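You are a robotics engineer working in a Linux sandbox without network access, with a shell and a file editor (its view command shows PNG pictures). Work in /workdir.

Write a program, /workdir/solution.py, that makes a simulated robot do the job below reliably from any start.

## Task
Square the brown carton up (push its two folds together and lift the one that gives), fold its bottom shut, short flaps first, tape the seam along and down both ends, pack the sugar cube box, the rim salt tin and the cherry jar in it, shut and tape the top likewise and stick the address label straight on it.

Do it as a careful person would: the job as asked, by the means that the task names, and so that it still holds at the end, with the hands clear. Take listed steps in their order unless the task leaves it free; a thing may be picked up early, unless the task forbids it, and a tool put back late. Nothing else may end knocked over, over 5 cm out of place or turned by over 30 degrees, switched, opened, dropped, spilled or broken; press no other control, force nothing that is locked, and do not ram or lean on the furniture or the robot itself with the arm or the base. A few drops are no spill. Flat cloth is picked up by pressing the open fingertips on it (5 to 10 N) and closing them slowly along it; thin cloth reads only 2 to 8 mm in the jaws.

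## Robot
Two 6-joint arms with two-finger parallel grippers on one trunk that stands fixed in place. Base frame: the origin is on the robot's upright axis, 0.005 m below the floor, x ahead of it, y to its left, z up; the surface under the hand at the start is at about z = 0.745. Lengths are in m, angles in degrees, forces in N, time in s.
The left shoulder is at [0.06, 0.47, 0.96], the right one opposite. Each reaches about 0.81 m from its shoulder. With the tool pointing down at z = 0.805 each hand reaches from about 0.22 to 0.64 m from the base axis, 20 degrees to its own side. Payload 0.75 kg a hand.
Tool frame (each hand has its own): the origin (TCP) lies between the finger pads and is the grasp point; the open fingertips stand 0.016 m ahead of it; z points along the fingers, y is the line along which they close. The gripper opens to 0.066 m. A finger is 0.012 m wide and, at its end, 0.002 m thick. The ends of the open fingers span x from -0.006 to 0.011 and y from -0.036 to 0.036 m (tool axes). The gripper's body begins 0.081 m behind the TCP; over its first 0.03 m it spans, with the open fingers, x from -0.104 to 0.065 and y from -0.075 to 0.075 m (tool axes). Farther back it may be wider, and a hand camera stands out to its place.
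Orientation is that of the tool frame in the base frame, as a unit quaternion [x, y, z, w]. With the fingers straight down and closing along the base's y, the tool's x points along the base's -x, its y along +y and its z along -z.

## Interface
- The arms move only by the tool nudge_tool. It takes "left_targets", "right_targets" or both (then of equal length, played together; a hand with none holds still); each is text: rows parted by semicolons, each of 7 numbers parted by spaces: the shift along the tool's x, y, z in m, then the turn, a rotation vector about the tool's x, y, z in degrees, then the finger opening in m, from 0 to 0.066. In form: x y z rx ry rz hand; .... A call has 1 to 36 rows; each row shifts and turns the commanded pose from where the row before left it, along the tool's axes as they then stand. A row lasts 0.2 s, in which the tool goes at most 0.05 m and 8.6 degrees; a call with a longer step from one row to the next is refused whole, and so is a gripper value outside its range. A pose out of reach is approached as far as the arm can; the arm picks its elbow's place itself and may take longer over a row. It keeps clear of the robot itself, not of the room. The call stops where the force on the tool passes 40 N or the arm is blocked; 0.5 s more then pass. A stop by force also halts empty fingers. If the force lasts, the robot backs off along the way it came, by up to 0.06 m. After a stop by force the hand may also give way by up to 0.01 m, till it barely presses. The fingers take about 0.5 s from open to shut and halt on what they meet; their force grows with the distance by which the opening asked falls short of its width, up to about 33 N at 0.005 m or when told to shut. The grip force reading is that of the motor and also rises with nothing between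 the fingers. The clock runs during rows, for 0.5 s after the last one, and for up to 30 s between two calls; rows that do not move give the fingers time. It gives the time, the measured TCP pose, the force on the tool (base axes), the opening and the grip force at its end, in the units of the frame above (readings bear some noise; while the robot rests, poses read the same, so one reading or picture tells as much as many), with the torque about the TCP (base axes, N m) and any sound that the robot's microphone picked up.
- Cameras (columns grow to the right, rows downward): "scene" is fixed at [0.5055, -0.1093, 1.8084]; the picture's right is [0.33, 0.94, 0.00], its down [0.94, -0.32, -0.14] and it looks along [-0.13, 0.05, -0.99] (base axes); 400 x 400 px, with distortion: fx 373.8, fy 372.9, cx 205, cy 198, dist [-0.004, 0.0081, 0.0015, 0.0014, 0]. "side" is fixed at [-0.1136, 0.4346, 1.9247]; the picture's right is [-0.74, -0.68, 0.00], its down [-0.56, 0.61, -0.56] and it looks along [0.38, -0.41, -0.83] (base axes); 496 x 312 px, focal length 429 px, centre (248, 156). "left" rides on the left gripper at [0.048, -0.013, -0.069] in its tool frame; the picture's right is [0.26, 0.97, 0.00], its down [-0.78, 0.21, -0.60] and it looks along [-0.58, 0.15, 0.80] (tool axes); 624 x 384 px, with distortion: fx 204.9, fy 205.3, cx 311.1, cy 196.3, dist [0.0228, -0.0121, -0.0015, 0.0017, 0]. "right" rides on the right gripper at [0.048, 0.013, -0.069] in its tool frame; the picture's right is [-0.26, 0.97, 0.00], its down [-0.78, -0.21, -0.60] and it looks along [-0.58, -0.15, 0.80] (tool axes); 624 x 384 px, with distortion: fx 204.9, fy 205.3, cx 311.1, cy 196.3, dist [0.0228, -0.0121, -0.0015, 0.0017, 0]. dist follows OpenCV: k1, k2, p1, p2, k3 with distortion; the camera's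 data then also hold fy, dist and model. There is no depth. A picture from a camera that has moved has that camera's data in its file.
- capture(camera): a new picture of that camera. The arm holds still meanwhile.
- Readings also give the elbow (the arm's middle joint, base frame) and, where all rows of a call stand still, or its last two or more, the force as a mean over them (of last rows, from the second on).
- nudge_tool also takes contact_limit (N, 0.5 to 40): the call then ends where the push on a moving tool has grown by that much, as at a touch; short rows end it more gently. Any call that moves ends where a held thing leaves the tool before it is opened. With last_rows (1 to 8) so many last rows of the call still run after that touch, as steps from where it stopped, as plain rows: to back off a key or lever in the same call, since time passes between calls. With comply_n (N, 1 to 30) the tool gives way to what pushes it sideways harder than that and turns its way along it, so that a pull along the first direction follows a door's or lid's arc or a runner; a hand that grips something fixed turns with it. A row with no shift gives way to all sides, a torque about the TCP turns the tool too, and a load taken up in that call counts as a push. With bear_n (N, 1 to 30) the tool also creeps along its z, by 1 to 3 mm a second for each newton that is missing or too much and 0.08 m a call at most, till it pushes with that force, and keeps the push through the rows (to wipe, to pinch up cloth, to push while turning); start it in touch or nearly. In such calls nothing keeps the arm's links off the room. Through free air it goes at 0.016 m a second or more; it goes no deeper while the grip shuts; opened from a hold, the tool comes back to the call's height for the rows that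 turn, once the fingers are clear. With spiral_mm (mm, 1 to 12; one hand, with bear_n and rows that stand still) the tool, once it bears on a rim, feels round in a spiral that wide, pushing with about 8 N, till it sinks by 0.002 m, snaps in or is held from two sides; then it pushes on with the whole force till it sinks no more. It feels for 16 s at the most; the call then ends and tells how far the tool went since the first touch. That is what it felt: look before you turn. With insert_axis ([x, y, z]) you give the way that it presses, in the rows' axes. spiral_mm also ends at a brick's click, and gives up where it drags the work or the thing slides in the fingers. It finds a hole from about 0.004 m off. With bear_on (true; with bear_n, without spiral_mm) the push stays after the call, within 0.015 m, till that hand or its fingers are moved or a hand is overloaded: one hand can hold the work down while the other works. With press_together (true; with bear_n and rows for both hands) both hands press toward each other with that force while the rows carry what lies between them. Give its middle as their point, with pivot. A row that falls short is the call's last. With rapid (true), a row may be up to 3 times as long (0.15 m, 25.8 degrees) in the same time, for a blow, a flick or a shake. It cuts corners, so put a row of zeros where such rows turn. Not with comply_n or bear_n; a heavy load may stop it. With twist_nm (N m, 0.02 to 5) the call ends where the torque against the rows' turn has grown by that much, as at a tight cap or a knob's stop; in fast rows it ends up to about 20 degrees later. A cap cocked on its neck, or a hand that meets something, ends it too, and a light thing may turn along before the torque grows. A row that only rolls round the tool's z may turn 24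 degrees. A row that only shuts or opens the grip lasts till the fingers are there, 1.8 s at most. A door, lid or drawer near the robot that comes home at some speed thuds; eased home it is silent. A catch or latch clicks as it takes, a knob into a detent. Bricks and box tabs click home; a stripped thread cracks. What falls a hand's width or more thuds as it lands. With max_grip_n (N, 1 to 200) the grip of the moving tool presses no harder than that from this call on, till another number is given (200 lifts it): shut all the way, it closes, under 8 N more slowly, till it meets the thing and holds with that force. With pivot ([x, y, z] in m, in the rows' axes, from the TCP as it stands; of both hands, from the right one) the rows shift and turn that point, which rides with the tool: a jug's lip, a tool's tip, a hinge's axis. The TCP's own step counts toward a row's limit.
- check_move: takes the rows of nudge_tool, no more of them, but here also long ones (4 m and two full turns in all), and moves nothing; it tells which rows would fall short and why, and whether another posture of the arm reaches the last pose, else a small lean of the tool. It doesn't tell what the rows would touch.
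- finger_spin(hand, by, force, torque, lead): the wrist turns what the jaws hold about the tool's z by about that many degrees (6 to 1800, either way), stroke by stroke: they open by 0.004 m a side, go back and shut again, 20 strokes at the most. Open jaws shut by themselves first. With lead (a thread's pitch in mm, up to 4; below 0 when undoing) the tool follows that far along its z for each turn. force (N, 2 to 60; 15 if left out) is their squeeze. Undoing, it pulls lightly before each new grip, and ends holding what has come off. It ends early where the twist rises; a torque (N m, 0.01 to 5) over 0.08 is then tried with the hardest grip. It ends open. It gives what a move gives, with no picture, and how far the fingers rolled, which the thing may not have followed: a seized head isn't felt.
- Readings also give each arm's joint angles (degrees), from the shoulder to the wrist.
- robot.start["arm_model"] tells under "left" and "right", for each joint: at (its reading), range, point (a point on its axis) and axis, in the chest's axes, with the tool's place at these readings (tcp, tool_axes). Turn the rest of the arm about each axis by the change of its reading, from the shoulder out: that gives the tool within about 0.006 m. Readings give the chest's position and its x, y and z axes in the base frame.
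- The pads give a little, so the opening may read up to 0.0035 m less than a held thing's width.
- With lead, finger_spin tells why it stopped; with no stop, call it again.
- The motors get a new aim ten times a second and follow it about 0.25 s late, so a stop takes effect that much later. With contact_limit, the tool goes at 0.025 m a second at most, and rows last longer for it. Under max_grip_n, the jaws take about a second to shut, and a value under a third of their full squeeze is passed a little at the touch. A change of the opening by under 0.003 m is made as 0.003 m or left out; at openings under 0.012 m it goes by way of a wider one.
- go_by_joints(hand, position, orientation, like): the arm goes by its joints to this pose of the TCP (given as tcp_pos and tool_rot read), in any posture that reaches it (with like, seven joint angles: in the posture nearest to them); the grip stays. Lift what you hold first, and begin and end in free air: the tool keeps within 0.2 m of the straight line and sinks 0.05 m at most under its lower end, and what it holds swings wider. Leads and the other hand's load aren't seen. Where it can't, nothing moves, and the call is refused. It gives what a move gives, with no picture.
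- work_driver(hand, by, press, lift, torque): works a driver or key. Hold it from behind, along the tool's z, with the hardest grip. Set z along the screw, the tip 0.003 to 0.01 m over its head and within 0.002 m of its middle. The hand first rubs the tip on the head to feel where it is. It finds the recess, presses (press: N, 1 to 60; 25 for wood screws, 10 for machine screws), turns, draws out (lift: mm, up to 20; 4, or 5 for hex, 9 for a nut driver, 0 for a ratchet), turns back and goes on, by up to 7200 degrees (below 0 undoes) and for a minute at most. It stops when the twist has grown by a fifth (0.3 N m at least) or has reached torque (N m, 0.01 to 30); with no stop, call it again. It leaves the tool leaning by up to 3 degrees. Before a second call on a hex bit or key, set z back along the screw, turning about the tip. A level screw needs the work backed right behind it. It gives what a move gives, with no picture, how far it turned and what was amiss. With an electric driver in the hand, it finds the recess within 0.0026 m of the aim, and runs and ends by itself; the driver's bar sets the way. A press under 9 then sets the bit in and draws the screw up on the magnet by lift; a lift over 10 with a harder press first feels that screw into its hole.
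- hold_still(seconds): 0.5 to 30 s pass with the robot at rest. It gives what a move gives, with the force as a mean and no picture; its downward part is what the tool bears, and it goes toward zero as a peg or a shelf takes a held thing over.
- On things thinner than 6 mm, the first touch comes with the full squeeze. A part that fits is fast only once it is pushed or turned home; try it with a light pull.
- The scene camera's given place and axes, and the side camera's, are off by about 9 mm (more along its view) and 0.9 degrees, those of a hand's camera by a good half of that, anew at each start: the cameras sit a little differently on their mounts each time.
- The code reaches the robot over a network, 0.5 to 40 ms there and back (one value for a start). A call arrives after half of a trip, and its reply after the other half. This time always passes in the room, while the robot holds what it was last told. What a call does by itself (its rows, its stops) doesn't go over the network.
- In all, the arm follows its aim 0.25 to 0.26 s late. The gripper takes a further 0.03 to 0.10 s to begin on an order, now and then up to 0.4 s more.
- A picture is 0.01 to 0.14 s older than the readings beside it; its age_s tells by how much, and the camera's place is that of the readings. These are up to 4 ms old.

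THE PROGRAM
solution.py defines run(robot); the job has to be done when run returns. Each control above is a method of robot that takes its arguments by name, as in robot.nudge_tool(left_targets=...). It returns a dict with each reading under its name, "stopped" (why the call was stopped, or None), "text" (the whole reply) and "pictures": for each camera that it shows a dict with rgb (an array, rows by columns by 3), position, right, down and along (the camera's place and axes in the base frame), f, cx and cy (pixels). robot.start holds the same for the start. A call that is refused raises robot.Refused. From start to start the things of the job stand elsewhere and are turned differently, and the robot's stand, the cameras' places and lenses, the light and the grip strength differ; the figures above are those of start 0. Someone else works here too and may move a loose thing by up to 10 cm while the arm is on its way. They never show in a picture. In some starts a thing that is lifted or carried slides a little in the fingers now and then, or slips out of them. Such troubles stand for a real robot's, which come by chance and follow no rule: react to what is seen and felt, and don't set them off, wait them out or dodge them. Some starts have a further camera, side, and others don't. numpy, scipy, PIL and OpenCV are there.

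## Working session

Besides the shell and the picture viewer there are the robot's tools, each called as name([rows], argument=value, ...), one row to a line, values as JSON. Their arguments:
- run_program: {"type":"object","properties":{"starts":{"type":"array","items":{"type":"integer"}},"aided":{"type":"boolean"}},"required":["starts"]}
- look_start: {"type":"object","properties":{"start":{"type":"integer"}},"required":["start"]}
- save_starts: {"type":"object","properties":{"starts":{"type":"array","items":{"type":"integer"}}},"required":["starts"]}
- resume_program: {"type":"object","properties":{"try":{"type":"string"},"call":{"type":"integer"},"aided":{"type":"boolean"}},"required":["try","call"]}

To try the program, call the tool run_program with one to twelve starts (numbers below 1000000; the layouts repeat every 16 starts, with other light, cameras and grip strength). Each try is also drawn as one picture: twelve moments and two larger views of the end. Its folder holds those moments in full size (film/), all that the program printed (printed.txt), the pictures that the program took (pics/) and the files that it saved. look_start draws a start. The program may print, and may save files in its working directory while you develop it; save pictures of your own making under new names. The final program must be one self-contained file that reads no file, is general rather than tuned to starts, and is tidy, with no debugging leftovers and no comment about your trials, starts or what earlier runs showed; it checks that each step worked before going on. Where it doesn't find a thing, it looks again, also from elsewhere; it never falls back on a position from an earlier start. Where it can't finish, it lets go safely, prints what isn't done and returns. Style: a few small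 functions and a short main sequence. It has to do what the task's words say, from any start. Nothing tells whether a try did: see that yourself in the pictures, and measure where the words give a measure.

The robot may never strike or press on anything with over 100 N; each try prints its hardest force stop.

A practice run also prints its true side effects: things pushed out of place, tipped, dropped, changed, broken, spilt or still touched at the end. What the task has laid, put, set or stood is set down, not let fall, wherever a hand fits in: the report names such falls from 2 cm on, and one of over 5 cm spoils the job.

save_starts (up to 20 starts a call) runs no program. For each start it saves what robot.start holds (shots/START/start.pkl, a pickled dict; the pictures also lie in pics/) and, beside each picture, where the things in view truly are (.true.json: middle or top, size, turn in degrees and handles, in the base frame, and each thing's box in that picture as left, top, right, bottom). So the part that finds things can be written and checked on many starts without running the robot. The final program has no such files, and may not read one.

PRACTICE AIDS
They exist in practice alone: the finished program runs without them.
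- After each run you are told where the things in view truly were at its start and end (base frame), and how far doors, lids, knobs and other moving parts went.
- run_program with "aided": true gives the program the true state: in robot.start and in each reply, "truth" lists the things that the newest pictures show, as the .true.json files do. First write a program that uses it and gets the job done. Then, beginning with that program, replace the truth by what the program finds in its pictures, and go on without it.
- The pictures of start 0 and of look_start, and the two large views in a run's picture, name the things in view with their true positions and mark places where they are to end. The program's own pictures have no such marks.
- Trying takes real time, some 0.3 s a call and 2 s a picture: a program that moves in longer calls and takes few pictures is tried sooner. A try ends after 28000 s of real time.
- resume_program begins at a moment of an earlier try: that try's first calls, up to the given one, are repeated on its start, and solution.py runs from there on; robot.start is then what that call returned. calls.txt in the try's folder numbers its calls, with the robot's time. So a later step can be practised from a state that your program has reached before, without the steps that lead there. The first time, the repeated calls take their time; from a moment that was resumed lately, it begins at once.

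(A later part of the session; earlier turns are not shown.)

```bash
cd /workdir && wc -l src/*.py dev/hooks.py dev/off.py && cat src/10_core.py
```

```text
  377 src/10_core.py
  162 src/20_view.py
   91 src/22_things.py
   60 src/25_eyes.py
  131 src/28_cell.py
   91 src/30_plan.py
  156 src/40_carton.py
  111 src/45_flaps.py
  109 src/50_tape.py
   82 src/60_pack.py
   41 src/70_label.py
   19 src/90_main.py
  123 dev/hooks.py
   82 dev/off.py
 1635 total
"""Erects a flat carton, tapes its bottom, packs three goods, tapes its top and labels it."""
import copy
import itertools
from functools import cached_property

import cv2
import numpy as np
from numpy.lib.stride_tricks import sliding_window_view
from scipy.optimize import least_squares
from scipy.spatial.transform import Rotation

X, Y, Z = np.eye(3)
OPEN = 0.066
CLEAR = 1.16


class Failed(Exception):
    """A step did not work."""


def require(condition, complaint):
    if not condition:
        raise Failed(complaint)


# ---------------------------------------------------------------- geometry

def unit(v):
    return np.asarray(v, float) / np.linalg.norm(v)


def shift(x=0.0, y=0.0, z=0.0):
    pose = np.eye(4)
    pose[:3, 3] = x, y, z
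    return pose


def turn(axis, degrees, about=(0.0, 0.0, 0.0)):
    pose = np.eye(4)
    pose[:3, :3] = cv2.Rodrigues(unit(axis) * np.radians(degrees))[0]
    pose[:3, 3] = about - pose[:3, :3] @ about
    return pose


def twist(six):
    """The pose given by a shift and a rotation vector."""
    pose = shift(*six[:3])
    pose[:3, :3] = cv2.Rodrigues(np.array(six[3:], float))[0]
    return pose


def place(x, y, z, yaw):
    return shift(x, y, z) @ turn(Z, yaw)


def inverse(pose):
    return np.linalg.inv(pose)


def apply(pose, points):
    return np.asarray(points, float) @ pose[:3, :3].T + pose[:3, 3]


def rotvec(pose):
    return Rotation.from_matrix(pose[:3, :3]).as_rotvec()


def yaw_of(pose):
    return np.degrees(np.arctan2(pose[1, 0], pose[0, 0]))


def wrap(degrees, period=360.0):
    return (degrees + period / 2) % period - period / 2


def heading(yaw, dip=0.0):
    """Unit vector with this bearing that points so many degrees below level."""
    yaw, dip = np.radians([yaw, dip])
    return np.array([np.cos(yaw) * np.cos(dip), np.sin(yaw) * np.cos(dip), -np.sin(dip)])


def tool(point, yaw, dip, roll=0.0):
    """Tool pose whose fingers point along heading(yaw, dip); at roll 0 they close level."""
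    return shift(*point) @ turn(Z, yaw) @ turn(Y, 90 + dip) @ turn(Z, roll)


def tips(point, yaw, dip, roll=0.0):
    """As tool, but the point is where the fingertips end."""
    return tool(point, yaw, dip, roll) @ shift(z=-0.016)


def between(a, b, share):
    pose = a @ twist(np.r_[0, 0, 0, rotvec(inverse(a) @ b) * share])
    pose[:3, 3] = a[:3, 3] + share * (b[:3, 3] - a[:3, 3])
    return pose


def apart(a, b):
    """Distance and angle between two poses."""
    step = inverse(a) @ b
    return np.linalg.norm(step[:3, 3]), np.degrees(np.linalg.norm(rotvec(step)))


def divide(starts, routes, step, degrees):
    """Cuts routes of equal length into the same number of short straight steps."""
    fine = [[] for _ in routes]
    for goals in zip(*routes):
        count = 1 + int(max(max(np.divide(apart(a, b), (step, degrees))) for a, b in zip(starts, goals)))
        for poses, a, b in zip(fine, starts, goals):
            poses += [between(a, b, (i + 1) / count) for i in range(count)]
        starts = goals
    return fine


def grid(*axes):
    return np.stack(np.meshgrid(*axes, indexing="ij"), -1).reshape(-1, len(axes))


def around(pose, xs, ys, yaws=(0,)):
    """Poses shifted and turned from a pose in all these ways, the nearest first."""
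    changes = sorted(grid(xs, ys, yaws), key=lambda change: np.linalg.norm(change * (1, 1, 0.003)))
    return [shift(x, y) @ turn(Z, yaw, pose[:3, 3]) @ pose for x, y, yaw in changes]


def span(reach, pitch):
    return np.arange(-reach, reach + pitch / 2, pitch)


# ---------------------------------------------------------------- arms

UPPER_ARM, FOREARM, HAND = np.array([0.05955, 0.0, 0.3]), 0.3, 0.1997
JOINT_LOW = np.radians([-170, -98, 12, -171, -101, -171])
JOINT_HIGH = np.radians([170, 69.5, 170, 171, 122, 171])
FRICTION = np.radians([0.17, 1.12, 0.55, 0.2, 0.25, 0.2])
SAG = np.radians([0, 0.2, 0.125, 0.8, 0.45, 0])
STIFFNESS = np.array([160.0, 230.0, 400.0, 72.0, 110.0, 20.0])
FINGER_BALLS = np.array([(side * x, radius, z, radius) for side in (-1, 1) for x, z, radius in
                         ((0.005, 0.014, 0.002), (0.007, -0.004, 0.005), (0.01, -0.024, 0.009), (0.017, -0.054, 0.014))])
HAND_BALLS = [(x, y, -0.09, 0.015) for x in (-0.01, 0.01) for y in (-0.06, -0.03, 0.03, 0.06)] + [
    (0.054, -0.013, -0.084, 0.015), (0.054, 0.013, -0.084, 0.015), (-0.085, 0, -0.117, 0.03),
    (-0.005, 0, -0.125, 0.033), (-0.005, 0, -0.165, 0.033), (0, 0, -0.2, 0.035)]
NO_LOAD = 0.0, np.zeros((1, 4))


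def spin(axis, angle):
    c, s = np.cos(angle), np.sin(angle)
    return np.array([[[1, 0, 0], [0, c, -s], [0, s, c]],
                     [[c, 0, s], [0, 1, 0], [-s, 0, c]],
                     [[c, -s, 0], [s, c, 0], [0, 0, 1]]][axis])


class Arm:
    """Kinematics and servo model of one arm. Joint angles are true ones: reading plus offset.

    Its load is a mass and balls (x, y, z, radius) in the tool's frame, the first at the centre of gravity."""

    def __init__(self, side, start):
        self.side = side
        self.signs = np.array([-1, 1, 1, -1, 1, -1]) if side == "left" else np.ones(6)
        self.shoulder = np.add(start["chest position"], start["arm_model"][side]["point"][1])
        self.offset = np.zeros(6)
        self.load = NO_LOAD
        self.grip = OPEN
        self.read(start)
        self.restart()

    def read(self, reply):
        self.reading = np.radians(np.delete(reply[self.side + "_joint angles"], 2)) * self.signs
        self.width = reply[self.side + "_grip_width"]
        self.force = np.array(reply[self.side + "_wrist_force"])

    def restart(self):
        self.sent, self.goal = self.fk(self.reading), self.reading.copy()
        self.drift, self.push = np.zeros(6), np.zeros(3)

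    @property
    def q(self):
        return self.goal + self.offset

    @property
    def aim(self):
        return self.fk(self.q)

    @property
    def pose(self):
        return self.fk(self.reading + self.offset)

    def chain(self, q):
        """Tool pose, a point on each joint's axis, and the axes."""
        waist = spin(2, q[0])
        elbow = self.shoulder + waist @ spin(1, q[1]) @ UPPER_ARM
        fore = waist @ spin(1, q[1] + q[2] - np.pi / 2)
        wrist = elbow + FOREARM * fore[:, 0]
        hand = fore @ spin(0, q[3]) @ spin(1, q[4])
        pose = shift(*(wrist + HAND * hand[:, 0]))
        pose[:3, :3] = hand @ spin(0, q[5]) @ spin(1, np.pi / 2)
        points = np.array([self.shoulder, self.shoulder, elbow, wrist, wrist, wrist])
        return pose, points, np.array([Z, waist[:, 1], waist[:, 1], fore[:, 0], hand[:, 1], hand[:, 0]])

    def fk(self, q):
        return self.chain(q)[0]

    def balls(self, q):
        """Balls that fill the forearm, the hand and its load."""
        pose, points, _ = self.chain(q)
        finger = FINGER_BALLS + (0, self.grip / 2, 0, 0)
        balls = np.vstack([finger, finger * (1, -1, 1, 1), HAND_BALLS, self.load[1]])
        forearm = np.linspace(points[3], points[2], 8)[1:5]
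        return np.r_[np.c_[apply(pose, balls[:, :3]), balls[:, 3]], np.c_[forearm, [0.028] * 4]]

    def leeway(self, path):
        """About how far the hand could stray from a path before a joint reached its end."""
        q = np.array(path) - self.offset
        return min(0.2 * np.min([q - JOINT_LOW, JOINT_HIGH - q]), 1 - np.cos((q[:, 2].min() - JOINT_LOW[2]) / 2))

    def postures(self, pose):
        """The joint angles that give a pose, with the wrist bent either way."""
        wrist = pose[:3, 3] - HAND * pose[:3, 2] - self.shoulder
        out, span, upper = np.hypot(*wrist[:2]), np.linalg.norm(wrist), np.linalg.norm(UPPER_ARM)
        if not 0.1 < span < upper + FOREARM:
            return []
        lean = np.arctan2(out, wrist[2]) - np.arccos((upper ** 2 + span ** 2 - FOREARM ** 2) / (2 * upper * span))
        a, b = np.arctan2(wrist[1], wrist[0]), lean - np.arctan2(UPPER_ARM[0], UPPER_ARM[2])
        c = np.arctan2(out - upper * np.sin(lean), wrist[2] - upper * np.cos(lean)) - b
        m = (spin(2, a) @ spin(1, b + c - np.pi / 2)).T @ pose[:3, :3] @ spin(1, -np.pi / 2)
        both = np.array([[a, b, c, np.arctan2(s * m[1, 0], -s * m[2, 0]), s * np.arccos(np.clip(m[0, 0], -1, 1)),
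                          np.arctan2(s * m[0, 1], s * m[0, 2])] for s in (1, -1)])
        return [q for q in both if np.all((q - self.offset > JOINT_LOW) & (q - self.offset < JOINT_HIGH))]

    def ik(self, pose, near=None):
        """The posture for a pose that continues from `near`; None if there is none."""
        near = self.q if near is None else near
        return next((q for q in self.postures(pose) if abs(q[3] - near[3]) < np.pi / 2 and abs(q[5] - near[5]) < 2), None)

    def follows(self, q, route):
        """Whether the arm can go along the whole route from posture q."""
        for pose in divide([self.fk(q)], [route], 0.05, 12)[0]:
            q = self.ik(pose, q)
            if q is None:
                return False
        return True

    def entry(self, route):
        """The nearest posture from which the whole route can be followed."""
        for q in sorted(self.postures(route[0]), key=lambda q: np.abs(q - self.q).sum()):
            if self.follows(q, route):
                return q
        raise Failed("the %s arm does not reach" % self.side)

    def climb(self, q, height):
        """Postures that take the hand from q straight up to a height, with the wrist held stiff."""
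        path = [q]
        for _ in range(25):
            pose, points, axes = self.chain(path[-1])
            rise = min(height - min(pose[2, 3], points[3, 2]), 0.035)
            if rise < 0.005:
                break
            rates = np.cross(axes[:3], pose[:3, 3] - points[:3])
            change = np.linalg.solve(rates @ rates.T + 0.001 * np.eye(3), rates @ Z * rise)
            path.append(np.clip(path[-1] + np.r_[change, 0, 0, 0], JOINT_LOW + self.offset, JOINT_HIGH + self.offset))
        return path

    def order(self, q):
        """The pose to command so that the joints come to rest at q despite friction and weight."""
        pose, points, axes = self.chain(q)
        elbow, wrist = points[2], points[3]
        links = [(0.79, 0.25 * self.shoulder + 0.75 * elbow, 2), (0.73, 0.38 * elbow + 0.62 * wrist, 3),
                 (0.67, apply(pose, [-0.01, 0, -0.114]), 6)]

        def torque(mass, centre, joints=6):
            return 9.81 * mass * np.sum(np.cross(points - centre, Z) * axes, 1) * (np.arange(6) < joints)

        self.drift = np.clip(self.drift + (q - self.q) / np.radians(0.1), -1, 1)
        self.goal = q - self.offset
        strain = torque(self.load[0], apply(pose, self.load[1][0, :3])) - np.cross(axes, pose[:3, 3] - points) @ self.push
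        sag = SAG * sum(torque(*link) for link in links) + strain / STIFFNESS
        return self.fk(np.minimum(self.goal + self.drift * FRICTION - sag, JOINT_HIGH + 0.007))

    def rows(self, order, count):
        """Rows of nudge_tool that take the commanded pose to `order`."""
        start, rows = self.sent, []
        for i in range(count):
            step = inverse(self.sent) @ between(start, order, (i + 1) / count)
            rows.append(" ".join("%.6f" % v for v in (*step[:3, 3], *np.degrees(rotvec(step)), self.grip)))
            self.sent = self.sent @ step
        return rows


class Rig:
    """Both arms, moved in true base coordinates."""

    def __init__(self, robot):
        self.robot = robot
        self.arms = self.left, self.right = Arm("left", robot.start), Arm("right", robot.start)

    def note(self, reply):
        for arm in self.arms:
            arm.read(reply)
        return reply

    def wait(self):
        self.note(self.robot.hold_still(seconds=0.5))

    def play(self, paths, **options):
        """Runs joint paths together."""
        rows = {arm: [] for arm in paths}
        for i in range(max(map(len, paths.values()))):
            orders = {arm: arm.order(path[min(i, len(path) - 1)]) for arm, path in paths.items()}
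            count = 1 + int(max(max(np.divide(apart(arm.sent, orders[arm]), (0.049, 8.5))) for arm in paths))
            for arm in paths:
                rows[arm] += arm.rows(orders[arm], count)
        for i in range(0, max(map(len, rows.values())), 36):
            targets = {arm.side + "_targets": ";".join(rows[arm][i:i + 36]) for arm in paths}
            reply = self.note(self.robot.nudge_tool(**targets, **options))
            if reply["stopped"] or "out of reach" in reply["text"]:
                for arm in paths:
                    self.resync(arm)
                raise Failed("a move was cut short")

    def jump(self, arm, q):
        """Lets the robot find its own way to a posture. False if it finds none."""
        before = arm.goal, arm.drift
        pose = arm.order(q)
        try:
            self.note(self.robot.go_by_joints(hand=arm.side, position=pose[:3, 3].tolist(),
                                              orientation=Rotation.from_matrix(pose[:3, :3]).as_quat().tolist(),
                                              like=np.insert(np.degrees(arm.goal) * arm.signs, 2, 0).tolist()))
        except self.robot.Refused:
            arm.goal, arm.drift = before
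            return False
        arm.sent = pose
        return True

    def resync(self, arm):
        """Makes the commanded pose known, where the arm now stands."""
        arm.restart()
        self.jump(arm, arm.q)

    def trace(self, routes, step, degrees):
        """Joint paths that take each tool along straight lines through its list of poses."""
        paths = {arm: [arm.q] for arm in routes}
        for arm, poses in zip(routes, divide([arm.aim for arm in routes], list(routes.values()), step, degrees)):
            for pose in poses:
                paths[arm].append(arm.ik(pose, paths[arm][-1]))
                if paths[arm][-1] is None:
                    raise Failed("the %s arm does not reach" % arm.side)
        return {arm: path[1:] + path[-1:] for arm, path in paths.items()}

    def move(self, routes, step=0.01, degrees=5.0):
        self.play(self.trace(routes, step, degrees))

    def swing(self, goals, degrees=6.0):
        """Takes each arm to its joint angles by turning all joints evenly."""
        count = 1 + int(max(np.abs(q - arm.q).max() for arm, q in goals.items()) / np.radians(degrees))
        self.play({arm: [*np.linspace(arm.q, q, count + 1)[1:], q] for arm, q in goals.items()})

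    def rise(self, *arms, height=CLEAR):
        self.play({arm: arm.climb(arm.q, height) for arm in arms})

    def enter(self, routes, height=CLEAR):
        """Brings each hand from above to the first pose of its route, in a posture that suits all of it."""
        goals = {arm: arm.entry(route) for arm, route in routes.items()}
        self.rise(*routes, height=height)
        descents = {arm: arm.climb(q, height)[::-1] for arm, q in goals.items()}
        for arm, path in descents.items():
            if path[0][4] * arm.q[4] > 0.05 or not self.jump(arm, path[0]):
                self.swing({arm: path[0]})
        self.play(descents)

    def jaws(self, arm, width, force=200):
        arm.grip = width
        self.play({arm: [arm.q] * 3}, max_grip_n=force)

    def bear(self, arm, newtons):
        """Has a hand press down where it stands, until told otherwise."""
        for arm.push in np.linspace(arm.push, -newtons * Z, 3)[1:]:
            self.move({arm: [arm.aim]})
```

```bash
cd /workdir && cat src/28_cell.py src/30_plan.py
```

```text
class Cell(Rig):
    """The robot with its cameras and what it knows of its table."""

    def __init__(self, robot):
        super().__init__(robot)
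        self.cameras = {arm: Camera(arm.side if arm else "scene", robot.start, arm) for arm in (*self.arms, None)}
        self.things = known_things()
        self.carton = self.things.pop("flat")
        self.table = self.gun_home = None

    def besides(self, *things):
        return [thing for thing in (self.carton, *self.things.values()) if thing not in things]

    def fill(self, points):
        """Tells a rehearsal that something will pass through these points."""

    def stand(self, points):
        """Tells a rehearsal that these points need the table under them."""

    def holds(self, arm, low, high, name):
        require(low < arm.width < high, "the hand does not hold the " + name)

    def feel(self, steps, count, give):
        """Moves hands on by small steps until something holds them back by `give`."""
        least = np.inf
        for _ in range(count):
            self.move({arm: [shift(*step) @ arm.aim] for arm, step in steps.items()})
            lag = sum((arm.aim - arm.pose)[:3, 3] @ unit(step) for arm, step in steps.items())
            least = min(least, lag)
            if lag > least + give:
                return
        raise Failed("the fingers met nothing")

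    def touch_table(self, arm):
        """Corrects an arm's height by touching the table."""
        lever = np.linalg.norm((arm.aim[:3, 3] - arm.shoulder)[:2])
        self.feel({arm: -0.004 * lever * Z}, 20, 0.007 * lever)
        corners = apply(arm.pose, grid((-0.006, 0.006), (-arm.grip / 2, arm.grip / 2), [0.016]))
        error = corners[:, 2].min() - self.carton.pose[2, 3]
        require(error < 0.006, "the fingers do not get down to the table")
        arm.shoulder, arm.sent, arm.goal = arm.shoulder - error * Z, shift(z=-error) @ arm.sent, arm.reading

    def look(self, *arms):
        self.wait()
        return [self.cameras[arm].look(self.robot) for arm in arms]

    def watch(self, arms, point, distance, swerve=0):
        """Turns empty hands toward a point from some distance."""
        self.rise(*arms)
        for arm in arms:
            arm.grip = OPEN
        self.enter({arm: [viewpoint(arm, point, distance, swerve)] for arm in arms})

    def confirm(self, arm, thing):
        """Takes a last look at a thing under the hand. Fails, after finding it anew, if it has been moved."""
        before = thing.pose
        views = self.look(arm)
        if thing.spot(views, before[:3, 3], 0.03) and apart(before, thing.pose)[0] < 0.018:
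            return
        for swerve in (-25, 0, 25):
            self.watch([arm], before[:3, 3], 0.36, swerve)
            views += self.look(arm)
        require(thing.spot(views + self.look(None), before[:3, 3], 0.2), "the %s is not to be seen" % thing.name)
        raise Failed("the %s has been moved" % thing.name)

    def locate(self, *shapes, arms=None):
        """Finds the carton near where it should be, in the one of these shapes that fits best."""
        arms, views = arms or self.arms, []
        for swerve in (0, 25, -25):
            self.watch(arms, apply(shapes[0].pose, shapes[0].corners.mean(0)), 0.32, swerve)
            views += self.look(*arms, None)
            fits = [fit_carton(views, shape) for shape in shapes]
            best = np.argmax([hits for *_, hits in fits])
            if fits[best][2] > 50:
                self.carton = shapes[best]
                self.carton.pose, self.carton.skew, _ = fits[best]
                return self.carton
        raise Failed("the carton is not to be seen")


def viewpoint(arm, point, distance, swerve):
    """A pose within easy reach in which the hand points at a point."""
    bearing = np.degrees(np.arctan2(*(point - arm.shoulder)[1::-1])) + swerve
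    for dip in (62, 52, 72, 44, 82, 36, 92):
        pose = tool(point, bearing, dip) @ shift(0.12 * distance, 0, -distance)
        if any(arm.leeway([q]) > 0.01 and (arm.chain(q)[1][3] - arm.shoulder) @ heading(bearing) > 0.1 for q in arm.postures(pose)):
            break
    return pose


def fit_carton(views, carton):
    """The carton's pose and skew in degrees as the views show it, and how many points of its outline agree."""
    poses = around(carton.pose, span(0.12, 0.015), span(0.12, 0.015), span(28, 7))
    corners, scores = np.array([apply(pose, carton.corners) for pose in poses]), np.zeros(len(poses))
    for view in views:
        mixes, _, normals = outline(view, corners[0])
        pixels = view.project(mixes @ corners)
        for gap in (0.008, 0.02):
            step = normals * gap * view.camera.focal / np.linalg.norm(mixes @ corners[0] - view.pose[:3, 3], axis=1)[:, None]
            inner, outer = (sample(view.card, pixels + side * step) for side in (-1, 1))
            scores += np.nansum(inner - outer, 1) + np.nansum(np.minimum(inner - 0.7, 0), 1)
    rough = poses[np.argmax(scores)]

    def body(numbers):
        x, y, yaw, skew = numbers
        return apply(rough @ place(x, y, 0, yaw), carton.corners + np.radians(skew) * carton.shear)

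    (x, y, yaw, skew), hits = fit_edges(views, body, np.array([0.02, 0.02, 8, 5]), (14, 8, 5, 4))
    return rough @ place(x, y, 0, yaw), skew, hits


def survey(cell):
    """Looks over the whole table, calibrates the robot and finds everything."""
    for arm in cell.arms:
        cell.resync(arm)
    cell.rise(*cell.arms)
    views = []
    for i, pair in enumerate(SURVEY):
        cell.swing({arm: arm.postures(tool(view[:3], *view[3:]))[0] for arm, view in zip(cell.arms, pair)})
        views += cell.look(*cell.arms, *[None] * (i % 6 == 1))
    flat = cell.carton
    require(flat.spot(views, (0.38, -0.16, 0.74), 0.24), "the carton is not to be seen")
    flat.pose = calibrate(views, flat.pose)
    for name, thing in cell.things.items():
        x, y = {"gun": (0.45, -0.58), "leaflet": (0.7, -0.25)}.get(name, (0.45, 0.18))
        require(thing.spot(views, (x, y, flat.pose[2, 3]), 0.32), "the %s is not to be seen" % thing.name)
    feet = [apply(thing.pose, thing.points * (0.8 if thing is flat else 1)) for thing in cell.besides()]
    cell.table = cv2.convexHull(np.vstack(feet)[:, :2].astype(np.float32))
    cell.gun_home = cell.things["gun"].pose


# ---------------------------------------------------------------- planning

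AMPLE = 0.015
ROBOT_BASE = [(-0.3, -0.8, 0.78), (0.186, 0.8, 0.846)]


class Rehearsal(Rig):
    """Goes through motions in thought and keeps the least room that they leave. Fails where that gets too small."""

    def __init__(self, cell, things, least):
        self.arms = self.left, self.right = [copy.copy(arm) for arm in cell.arms]
        self.table, self.least, self.room = cell.table, least, AMPLE
        solids = [(np.eye(4), np.array(ROBOT_BASE))] + [(thing.pose, box) for thing in things for box in thing.boxes]
        self.frames = np.array([inverse(pose @ shift(*box.mean(0))) for pose, box in solids])
        self.halves = np.array([np.diff(box, axis=0) / 2 for _, box in solids])

    def leave(self, room):
        self.room = min(self.room, room)
        require(self.room > self.least, "there is no room")

    def fill(self, points, radii=0.0):
        out = np.abs(points @ self.frames[:, :3, :3].transpose(0, 2, 1) + self.frames[:, None, :3, 3]) - self.halves
        self.leave(np.min(np.linalg.norm(np.maximum(out, 0), axis=2) + np.minimum(out.max(2), 0) - radii))

    def stand(self, points):
        self.leave(AMPLE + min(cv2.pointPolygonTest(self.table, (x, y), True) for x, y, _ in points) / 3)

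    def confirm(self, arm, thing):
        pass

    def holds(self, arm, low, high, name):
        pass

    def feel(self, steps, count, give):
        self.move({arm: [shift(*count / 3 * step) @ arm.aim] for arm, step in steps.items()})

    def touch_table(self, arm):
        self.move({arm: [shift(z=-0.012) @ arm.aim]})

    def trace(self, routes, step, degrees):
        paths = super().trace(routes, 0.03, 12)
        self.leave(min(arm.leeway(path) for arm, path in paths.items()))
        return paths

    def play(self, paths, **options):
        for arm, path in paths.items():
            balls = np.vstack([arm.balls(q) for q in path])
            self.fill(balls[:, :3], balls[:, 3])
            self.jump(arm, path[-1])

    def jump(self, arm, q):
        arm.goal = arm.reading = q - arm.offset
        return True

    def swing(self, goals, degrees=None):
        super().swing(goals, 15)


def rehearse(cell, motion, options, things, least=-0.004):
    """The first option with which a motion leaves ample room among some things, or else the best; and that room."""
    best = None
    for option in options:
        rehearsal = Rehearsal(cell, things, least)
        try:
            motion(rehearsal, *option)
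        except Failed:
            continue
        best, least = option, rehearsal.room + 0.001
        if least >= AMPLE:
            break
    require(best, "there is no room to " + motion.__name__.replace("_", " "))
    return best, least


def possible(cell, motion, options, things, least):
    try:
        return rehearse(cell, motion, options, things, least)[0]
    except Failed:
        return None


def choose(cell, motion, options, things):
    return rehearse(cell, motion, options, things)[0]


def perform(cell, motion, options, things):
    option = choose(cell, motion, options, things)
    motion(cell, *option)
    return option
```

```bash
cd /workdir && cat src/40_carton.py src/90_main.py
```

```text
# ---------------------------------------------------------------- squaring and turning the carton

def at_left_fold(flat, dip, z, lean=0):
    return flat @ shift(0, 0.125, z) @ turn(Y, -lean) @ tips((0, 0, 0), -90, dip)


def at_left_wall(flat, angle, height, dip):
    return flat @ tips((0, 0.119, 0.0035) + height * heading(-90, -angle) + 0.007 * heading(90, angle - 90), -90, dip)


def astride_fold(flat, angle, inward=0.0):
    """The open hand with one finger against the right fold and the other over the top wall, when the fold is open by an angle."""
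    cos, sin = np.cos(np.radians(angle)), np.sin(np.radians(angle))
    y = -0.12 - (0.17 - inward) * cos + min(0.002 - 0.0035 * sin, (0.01 * cos - 0.0035) / sin)
    return flat @ tips((0, y, max((0.17 - inward) * sin - 0.006, 0.003)), 90, 78, 90) @ shift(y=OPEN / 2)


def meet_folds(rig, flat, gap, dip=77, lean=0):
    """Sets the left fingers down at a gap from the flat carton's left fold and pushes it nearly there.

    Gives the pose in which it would touch them."""
    left, right = rig.arms
    left.grip, right.grip = 0.03 - 0.0008 * lean, OPEN
    stops = [at_left_fold(flat @ shift(y=gap), dip, z, lean) for z in (0.03, 0.012, 0)]
    meets = [astride_fold(flat @ shift(0, y, z), 2) for y, z in ((-0.014, 0.025), (-0.014, 0.006), (-0.014, 0), (gap - 0.009, 0))]
    rig.enter({left: stops, right: meets})
    rig.move({left: stops[1:2], right: meets[1:2]}, step=0.007)
    for arm in rig.arms:
        rig.touch_table(arm)
    rig.move({right: meets[2:]}, step=0.007)
    return flat @ shift(y=gap)


def slide_flat(rig, flat, end, gap, lean, dip, x):
    """Slides the flat carton over the table, held lightly by its folds."""
    left, right = rig.arms
    rig.fill(apply(flat.pose @ shift(y=gap - 0.009 - AMPLE), flat.points[flat.points[:, 1] > 0]))
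    start, end = meet_folds(rig, flat.pose @ shift(x), gap, dip, lean), end @ shift(x)
    rig.feel({left: -0.001 * start[:3, 1], right: 0.001 * start[:3, 1]}, 14, 0.003)
    start = start @ shift(y=(inverse(start) @ (left.aim - at_left_fold(start, dip, 0, lean)))[1, 3])
    rig.move({left: [at_left_fold(end, 77, 0.0015)], right: [end @ inverse(start) @ right.aim]}, step=0.005, degrees=2)
    rig.move({right: [astride_fold(end, 4, -0.015)]}, step=0.006)


def lift_fold(rig, flat, squeeze):
    """Pushes the flat carton's folds together and lifts the right one as it gives."""
    left, right = rig.arms
    spans = []
    for stages in ([(2, 0.012)], [(8, squeeze), (14, squeeze), (22, 0.014), (32, 0.009)]):
        rig.move({right: [astride_fold(flat, *stage) for stage in stages]}, step=0.004)
        spans.append(np.linalg.norm(apply(left.pose, (0, 0, 0.016)) - apply(right.pose, (0, -OPEN / 2, 0.008))))
    peek(rig, "gave %.4f" % (spans[0] - spans[1]), *rig.arms)
    if spans[1] > spans[0] - 0.005:
        rig.move({right: [astride_fold(flat, 3, inward) for inward in (0.008, -0.015)]}, step=0.006)
        raise Failed("the fold did not give")


def bend_past_square(rig, flat, start, end):
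    """Leans the carton's walls over from one angle to another, and lets them spring back."""
    rig.fill(apply(flat @ shift(y=0.119) @ turn(X, 180 - end), grid(span(UNFOLDED, 0.035), np.arange(0.02, 0.171, 0.025), [0])))
    rig.move({rig.right: [astride_fold(flat, angle) for angle in (*np.linspace(start, end, 8), end, end)]}, step=0.008)
    peek(rig, "bent", rig.right)
    rig.move({rig.right: [astride_fold(flat @ shift(z=0.0004 * (end - angle)), angle) for angle in np.linspace(end, 85, 6)]}, step=0.008)


def open_flat(rig, flat, x, away, squeeze=0.022):
    """Opens the flat carton into a square tube, which slides `away` to the right meanwhile. Gives the tube's pose."""
    left, right = rig.arms
    flat = meet_folds(rig, flat @ shift(x), 0.009)
    end = flat @ shift(y=-away)
    rig.fill(apply(flat @ shift(-x), grid((-UNFOLDED, UNFOLDED), np.linspace(-0.25, 0.05, 7), (0.01, 0.06, 0.11))))
    rig.stand(apply(end @ shift(-x), ring(0.07, 0, count=4)))
    lift_fold(rig, flat, squeeze)
    rig.move({right: [astride_fold(flat, angle, inward) for angle, inward in ((42, 0.005), (52, 0.002))]}, step=0.006)
    stages = [(between(flat, end, share), 52 + 60 * share, share) for share in np.linspace(0.1, 1, 10)]
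    rig.move({left: [at_left_wall(pose, angle, 0.004 + 0.05 * share ** 2, 75 - 55 * share) for pose, angle, share in stages],
              right: [astride_fold(pose, angle) for pose, angle, _ in stages]}, step=0.007, degrees=3)
    peek(rig, "raised", *rig.arms)
    rig.move({left: [left.aim @ shift(z=-0.02), end @ tips((0, 0.27, 0.2), -90, 40)]}, step=0.02)
    rig.rise(left)
    bend_past_square(rig, end, 112, 150)
    return end @ shift(-x) @ turn(Z, -90)


def lay_out(cell):
    """Brings the flat carton to where both hands have room to open it. Gives the way to open it there."""
    flat, aways = cell.carton, (0.06, 0.09, 0.12, 0.15)
    for _ in range(4):
        cell.locate(flat)
        way = possible(cell, open_flat, itertools.product([flat.pose], (0, -0.025, 0.025), aways), cell.besides(flat), 0.006)
        if way:
            return way
        end, *_ = choose(cell, open_flat, itertools.product(work_places(flat, (5, 15, -5)), [0], aways[1:3]), cell.besides(flat))
        holds = itertools.product([flat], [end], (0.009, 0.035, 0.06, 0.09), (0, 15, 28), (77, 98), (0, -0.035, 0.035))
        perform(cell, slide_flat, holds, cell.besides(flat))
        flat.pose = end
    raise Failed("the flat carton does not slide")


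def square_up(cell):
    """Opens the flat carton into a tube that lies on its side."""
    flat = cell.carton
    tube = cell.locate(Carton(open_flat(cell, *lay_out(cell)), 90, UNFOLDED, UNFOLDED), flat)
    require(tube is not flat and abs(tube.skew) < 15, "the carton did not open")


def on_end_wall(frame, side, y, z, roll, lean, depth):
    """A hand with both fingertips on the near (side -1) or far end wall, leaning as far as its roll lets it."""
    pose = frame @ tips([side * (LONG - depth), y, z], 90 + 90 * side, 0, roll)
    return pose @ turn(Y, -lean * pose[2, 0], (0, 0, 0.016))


def carry(rig, carton, frames, y, z, rolls, leans, depth):
    """Squeezes the carton between both hands and takes its middle, at first level, through these frames."""
    for frame in frames[1:]:
        rig.fill(apply(frame @ inverse(frames[0]) @ carton.pose, carton.points))
    frames = [(frames[0], -0.022), *((frame, depth) for frame in frames), (frames[-1], -0.025)]
    routes = {}
    for arm, side, roll, lean in zip(rig.arms, (-1, 1), rolls, leans):
        arm.grip = 0.06
        routes[arm] = [on_end_wall(frame, side, y, z, roll, lean, deep) for frame, deep in frames]
    rig.enter(routes)
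    for part in (slice(1, 2), slice(2, -1), slice(-1, None)):
        rig.move({arm: route[part] for arm, route in routes.items()}, step=0.007, degrees=3.5)


def roll_over(rig, carton, goal, y, z, rolls, high):
    """Lifts the carton, rolls it a quarter turn and sets it down as `goal`."""
    rig.stand(apply(goal.pose, goal.corners * 0.6))
    frames = []
    rolling = [(goal.pose, roll, 0.02) for roll in np.linspace(0, goal.roll - carton.roll, 10)]
    for pose, roll, lift in [(carton.pose, 0, 0), (carton.pose, 0, high), (goal.pose, 0, high), *rolling, (*rolling[-1][:2], -0.001)]:
        frames.append(pose @ shift(z=Carton(None, carton.roll + roll, *carton.ends).stance[2, 3] + lift) @ turn(X, roll))
    carry(rig, carton, frames, y, z, rolls, (10, 10), 0.005)


def slide(rig, carton, end, leans):
    """Slides the standing carton over the table between both hands."""
    frames = [between(carton.pose, end, share) @ carton.stance for share in np.linspace(0, 1, 5)]
    carry(rig, carton, frames, 0, np.clip(0.11 - carton.stance[2, 3], -0.03, 0.035), (0, 0), leans, 0.001)


def work_places(carton, yaws):
    """Places for the carton between the two arms, the handiest first."""
    return around(place(0.38, -0.18, carton.pose[2, 3], yaws[0]), np.arange(-0.06, 0.13, 0.02), span(0.125, 0.025), np.subtract(yaws, yaws[0]))


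def tumble(cell, way, y, z, rolls):
    """Rolls the carton a quarter turn one way or the other, holding it at (y, z) from its middle."""
    carton = cell.carton
    options = ((carton, Carton(pose, carton.roll + 90 * way, *carton.ends), way * y, z, pair, high)
               for pose in work_places(carton, (-72, -82, -62, -92, -102)) for pair in itertools.product(rolls, rolls) for high in (0.02, 0.09))
    _, goal, *_ = perform(cell, roll_over, options, cell.besides(carton))
    require(cell.locate(goal, carton) is goal, "the carton did not roll over")


# ---------------------------------------------------------------- the job

def stand_on_end(cell):
    tumble(cell, -1, 0.012, 0.05, (0, 180))


def lay_on_side(cell):
    def lift(rig, carton):
        roll_over(rig, carton, Carton(carton.pose, -90, *carton.ends), -0.05, 0.012, (90, -90), 0.02)

    bring_carton(cell, (-72, -82, -92), lift)
    tumble(cell, -1, 0.05, 0.012, (90, -90))


def stand_upright(cell):
    tumble(cell, -1, 0.038, 0.035, (90, -90))
    cell.carton = Carton(cell.carton.pose, 0, SHUT, UNFOLDED)
```

```bash
cd /workdir && cat src/45_flaps.py src/50_tape.py
```

```text
# ---------------------------------------------------------------- folding the flaps

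def on_flap(inward, angle, reach, along, gap):
    """A point a gap outside the flap that folds along `inward`, when that is folded by an angle."""
    cos, sin = np.cos(np.radians(angle)), np.sin(np.radians(angle))
    hinge = -inward * (0.122, 0.087, 0) + Z * (0.056 if inward[1] else 0.0515) + along * np.abs(np.cross(Z, inward))
    return hinge + reach * (sin * inward + cos * Z) + gap * (sin * Z - cos * inward)


def crease_short_flaps(rig, frame):
    """Folds both short flaps in beyond level, so that they spring back only part of the way."""
    left, right = rig.arms
    left.grip = right.grip = 0.0
    stages = [(0, 0.03), *((angle, 0) for angle in (*range(0, 111, 10), 110, 110, 100, 85, 70, 55))]
    routes = {left: [frame @ tips(on_flap(X, angle, 0.064, 0, gap + 0.003), 0, np.interp(angle, (0, 90), (35, 55)))
                     for angle, gap in stages],
              right: [frame @ tips(on_flap(-X, angle, np.interp(angle, (0, 60), (0.07, 0.061)), 0,
                                           gap + np.interp(angle, (0, 90), (0.012, 0.003))), 0, 90) for angle, gap in stages]}
    rig.enter(routes)
    rig.move(routes, step=0.012)
    rig.move({left: [shift(z=0.01) @ left.aim @ shift(z=-0.06)], right: [shift(z=0.07) @ right.aim]}, step=0.02)


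def fold_long_flaps(rig, frame):
    """Folds the long flaps over the short ones, which the right hand holds down meanwhile. The left hand stays on them."""
    left, right = rig.arms
    height = frame[2, 3] + 0.19
    pinch = [frame @ shift(x, 0.087, 0.056) @ turn(X, angle) @ tips([0, 0, 0.06], 0, 12)
             for x, angle in ((-0.17, 0), *((-0.09, angle) for angle in range(0, 71, 10)))]
    wedge = [frame @ shift(x, y, z) @ turn(X, tilt) @ tips([0, 0, 0], 0, 62, -90) @ shift(y=0.034)
             for x, y, z, tilt in ((0.08, 0.01, 0.2, 20), (0.075, 0.01, 0.1, 30), (0.056, 0.026, 0.055, 35), (0.056, 0.026, 0.048, 35))]
    front = [frame @ tips(on_flap(Y, angle, np.interp(angle, (40, 70), (0.071, 0.062)), np.interp(angle, (70, 80), (-0.07, 0.05)), gap),
                          90, np.interp(angle, (0, 60, 80, 90), (45, 60, 60, 80)))
             for angle, gap in ((0, 0.04), *((angle, 0.002) for angle in range(0, 91, 10)))]
    back = [frame @ tips(on_flap(-Y, angle, 0.065, -0.048, gap), -28, 40) @ shift(y=-0.034)
            for angle, gap in ((25, 0.03), *((angle, 0.004) for angle in range(30, 91, 10)))]
    left.grip, right.grip = 0.05, OPEN
    rig.enter({left: pinch}, height - 0.09)
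    rig.move({left: pinch[1:2]})
    rig.jaws(left, 0)
    rig.holds(left, 0.0005, 0.008, "flap")
    peek(rig, "pinch %.4f" % left.width, left)
    rig.enter({right: wedge}, height)
    rig.move({right: wedge})
    peek(rig, "wedge", right)
    rig.move({left: pinch[1:7]}, step=0.008, degrees=4)
    peek(rig, "roll", left)
    rig.move({right: [frame @ shift(0, -0.03, 0.06) @ inverse(frame) @ right.aim, wedge[0]]})
    rig.move({left: pinch[7:]}, step=0.008, degrees=4)
    right.grip = 0.03
    rig.enter({right: front}, height)
    rig.move({right: front})
    peek(rig, "front", left, right)
    rig.jaws(left, 0.02)
    rig.move({left: [left.aim @ shift(z=-0.07)]})
    left.grip = OPEN
    rig.enter({left: back}, height)
    rig.move({left: back})
    rig.bear(left, 8)
    rig.rise(right)


def bring_carton(cell, yaws, work):
    """Slides the carton to the handiest place at one of these angles where there is room for some work on it."""
    carton = cell.carton

    def make_room(rig, end, leans):
        rig.stand(apply(end, carton.corners * 0.6))
        slide(rig, carton, end, leans)
        work(rig, carton.at(end))

    end, leans = choose(cell, make_room, itertools.product(work_places(carton, yaws), [(25, 38)]), cell.besides(carton))
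    slide(cell, carton, end, leans)
    carton.pose = end
    return cell.locate(carton)


def seal(cell):
    """Shuts and tapes the carton's upper end."""
    def close(rig, carton):
        run_tape(hold_shut(rig, carton), carton.frame, 106, 50)

    def hold_shut(rig, carton):
        crease_short_flaps(rig, carton.frame)
        fold_long_flaps(rig, carton.frame)
        rig.right.load = 0.42, np.c_[apply(inverse(GUN_HANG), GUN_BALLS[:, :3]), GUN_BALLS[:, 3]]
        return rig

    carton, gun = bring_carton(cell, (-42, -52, -32, -62), close), cell.things["gun"]
    save(cell, "placed%d" % (carton.ends[0] < 0.1))
    shut_and_tape(cell)


def shut_and_tape(cell):
    carton, gun = cell.carton, cell.things["gun"]
    crease_short_flaps(cell, carton.frame)
    fold_long_flaps(cell, carton.frame)
    carton = cell.locate(Carton(carton.pose, 0, carton.ends[0], SHUT), arms=[cell.right])
    save(cell, "shut%d" % (carton.ends[0] < 0.1))
    tape(cell)


def tape(cell):
    carton, gun = cell.carton, cell.things["gun"]
    take_gun(cell, gun)
    perform(cell, run_tape, itertools.product([carton.frame], (118, 106), (0, 50)), cell.besides(carton, gun))
    cell.rise(cell.left)
    lay_gun(cell, gun)
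    cell.locate(carton)


# ---------------------------------------------------------------- the tape gun

GUN_GRASP = tips([-0.034, -0.019, 0.0186], 0, 56, 180)
GUN_HANG = turn(Y, -21, (-0.033, 0, 0.022)) @ GUN_GRASP
GUN_BALLS = np.array([(0.01, 0, 0.029, 0), (-0.14, -0.019, 0.029, 0.018), (-0.1, -0.019, 0.029, 0.018), (0.11, -0.025, 0.029, 0.028),
                      (0.14, -0.051, 0.012, 0.013), (0.14, -0.051, 0.046, 0.013),
                      *((*point, 0.031) for point in ring(0.027, 0.029, 0.033, 0.008, 6))])
ROLLER, ON_WALL, ON_TOP = shift(0.14, -0.051, 0.029), LONG + 0.0125, SHUT + 0.012


def shove_gun(rig, gun, end, roll):
    """Slides the tape gun over the table by its handle."""
    right, grasp = rig.right, tips([-0.052, -0.019, 0.018], 0, 90, roll)
    rig.stand(apply(end, [(0.033, 0.008, 0), (-0.06, 0, 0)]))
    rig.fill(apply(end, gun.points))
    right.grip = 0.05
    rig.enter({right: [shift(z=0.15) @ gun.pose @ grasp, gun.pose @ grasp, end @ grasp]})
    rig.confirm(right, gun)
    rig.move({right: [gun.pose @ shift(z=0.05) @ grasp, gun.pose @ grasp]})
    rig.jaws(right, 0)
    rig.holds(right, 0.015, 0.028, gun.name)
    rig.move({right: [between(gun.pose, end, share) @ grasp for share in (0.5, 1)]}, step=0.008, degrees=2)
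    rig.jaws(right, 0.05)
    rig.move({right: [shift(z=0.15) @ end @ grasp]}, step=0.02)


def take_gun(rig, gun):
    """Lifts the tape gun by its handle. It swings down in the fingers until it rests against the hand."""
    right = rig.right
    right.grip = 0.045
    rig.enter({right: [gun.pose @ shift(-0.03, 0, 0.15) @ GUN_GRASP, gun.pose @ GUN_GRASP]})
    rig.confirm(right, gun)
    rig.move({right: [gun.pose @ shift(z=0.07) @ GUN_GRASP, gun.pose @ GUN_GRASP]})
    rig.jaws(right, 0)
    rig.holds(right, 0.015, 0.028, gun.name)
    right.load = 0.42, np.c_[apply(inverse(GUN_HANG), GUN_BALLS[:, :3]), GUN_BALLS[:, 3]]
    rig.move({right: [gun.pose @ shift(z=0.09) @ GUN_GRASP]}, step=0.008)
    rig.holds(right, 0.015, 0.028, gun.name)


def lay_gun(rig, gun):
    right = rig.right
    rig.enter({right: [gun.pose @ shift(z=0.22) @ GUN_GRASP, gun.pose @ GUN_GRASP]})
    rig.move({right: [gun.pose @ shift(z=0.09) @ GUN_GRASP]}, step=0.02)
    rig.move({right: [gun.pose @ GUN_GRASP]}, step=0.006)
    right.load = NO_LOAD
    rig.jaws(right, 0.045)
    rig.move({right: [gun.pose @ shift(z=0.1) @ GUN_GRASP]}, step=0.02)


def bring_gun(cell, ends):
    """Slides the tape gun to the first of these places where the hand can take it."""
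    gun = cell.things["gun"]

    def free_the_gun(rig, end, roll):
        if not np.allclose(end, gun.pose):
            shove_gun(rig, gun, end, roll)
        take_gun(rig, gun.at(end))

    end, roll = choose(cell, free_the_gun, itertools.product(ends, [0]), cell.besides(gun))
    if not np.allclose(end, gun.pose):
        shove_gun(cell, gun, end, roll)
        gun.pose = end
        cell.confirm(cell.right, gun)


def free_gun(cell):
    bring_gun(cell, around(cell.things["gun"].pose, span(0.2, 0.02), (0, 0.03), (0, -20, 20, -40, 40)))


def roller_at(frame, x, z, angle, push_x=0.0, push_z=0.0):
    """The hand's pose that has the gun's roller at (x, z) of the carton with its handle at an angle from the way it goes,
    allowing for how the grip gives under the roller's push."""
    handle = -heading(0, angle)
    roller = shift(x, 0, z)
    roller[:3, :3] = np.column_stack([-handle, np.cross(Y, handle), -Y])
    hand, push = roller @ inverse(ROLLER) @ GUN_HANG, np.array([push_x, 0, push_z])
    pads = apply(hand, (0, 0, 0.012))
    return frame @ shift(*0.002 * push) @ turn(hand[:3, 0], 20 * np.cross(roller[:3, 3] - pads, push) @ hand[:3, 0], pads) @ hand


def run_tape(rig, frame, angle, aside):
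    """Rolls tape up the far end wall, along the seam and down the near one, and cuts it, while the left hand holds the carton."""
    left, right = rig.arms
    strokes = [[roller_at(frame, *stage) for stage in stroke] for stroke in (
        [(0.16, 0.12, 100), (0.155, 0.012, angle), (ON_WALL, 0.012, angle)],
        [(ON_WALL, 0.012, angle, -4.5), (ON_WALL, 0.048, angle, -4.5), (ON_WALL, ON_TOP, angle - 8, -3),
         (0.095, ON_TOP, 84, 0, -7), (0.06, ON_TOP, 80, 0, -7)],
        [(-0.122, ON_TOP, 80, 0, -7), (-0.122, ON_TOP, 78), (-0.13, ON_TOP, 45), (-0.141, 0.064, 25), (-0.142, 0.04, 22),
         (-ON_WALL, 0.04, 22, 4.5), (-ON_WALL, 0.015, 22, 4.5)],
        [(-0.142, 0.015, 40), (-0.15, 0, 65), (-0.165, -0.015, 75)])]
    away = frame @ shift(*-0.075 * heading(-aside)) @ inverse(frame) @ strokes[-1][-1]
    rig.enter({right: sum(strokes, [])})
    rig.move({right: strokes[0]})
    rig.bear(left, 18)
    rig.move({right: strokes[1]}, step=0.005, degrees=2.5)
    peek(rig, "far", left, right)
    rig.bear(left, 0)
    left.grip, beside = 0.0, frame @ tips([-0.03, 0.066, 0.06], -35, 32, -30)
    rig.move({left: [shift(z=0.025) @ left.aim, shift(z=0.02) @ beside, beside]})
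    rig.bear(left, 22)
    rig.move({right: strokes[2]}, step=0.005, degrees=2.5)
    peek(rig, "near", left, right)
    rig.move({right: [*strokes[3], away, shift(z=0.12) @ away]}, step=0.006, degrees=3)
    rig.bear(left, 0)
    rig.move({left: [shift(z=0.05) @ beside]})
    peek(rig, "cut")
```

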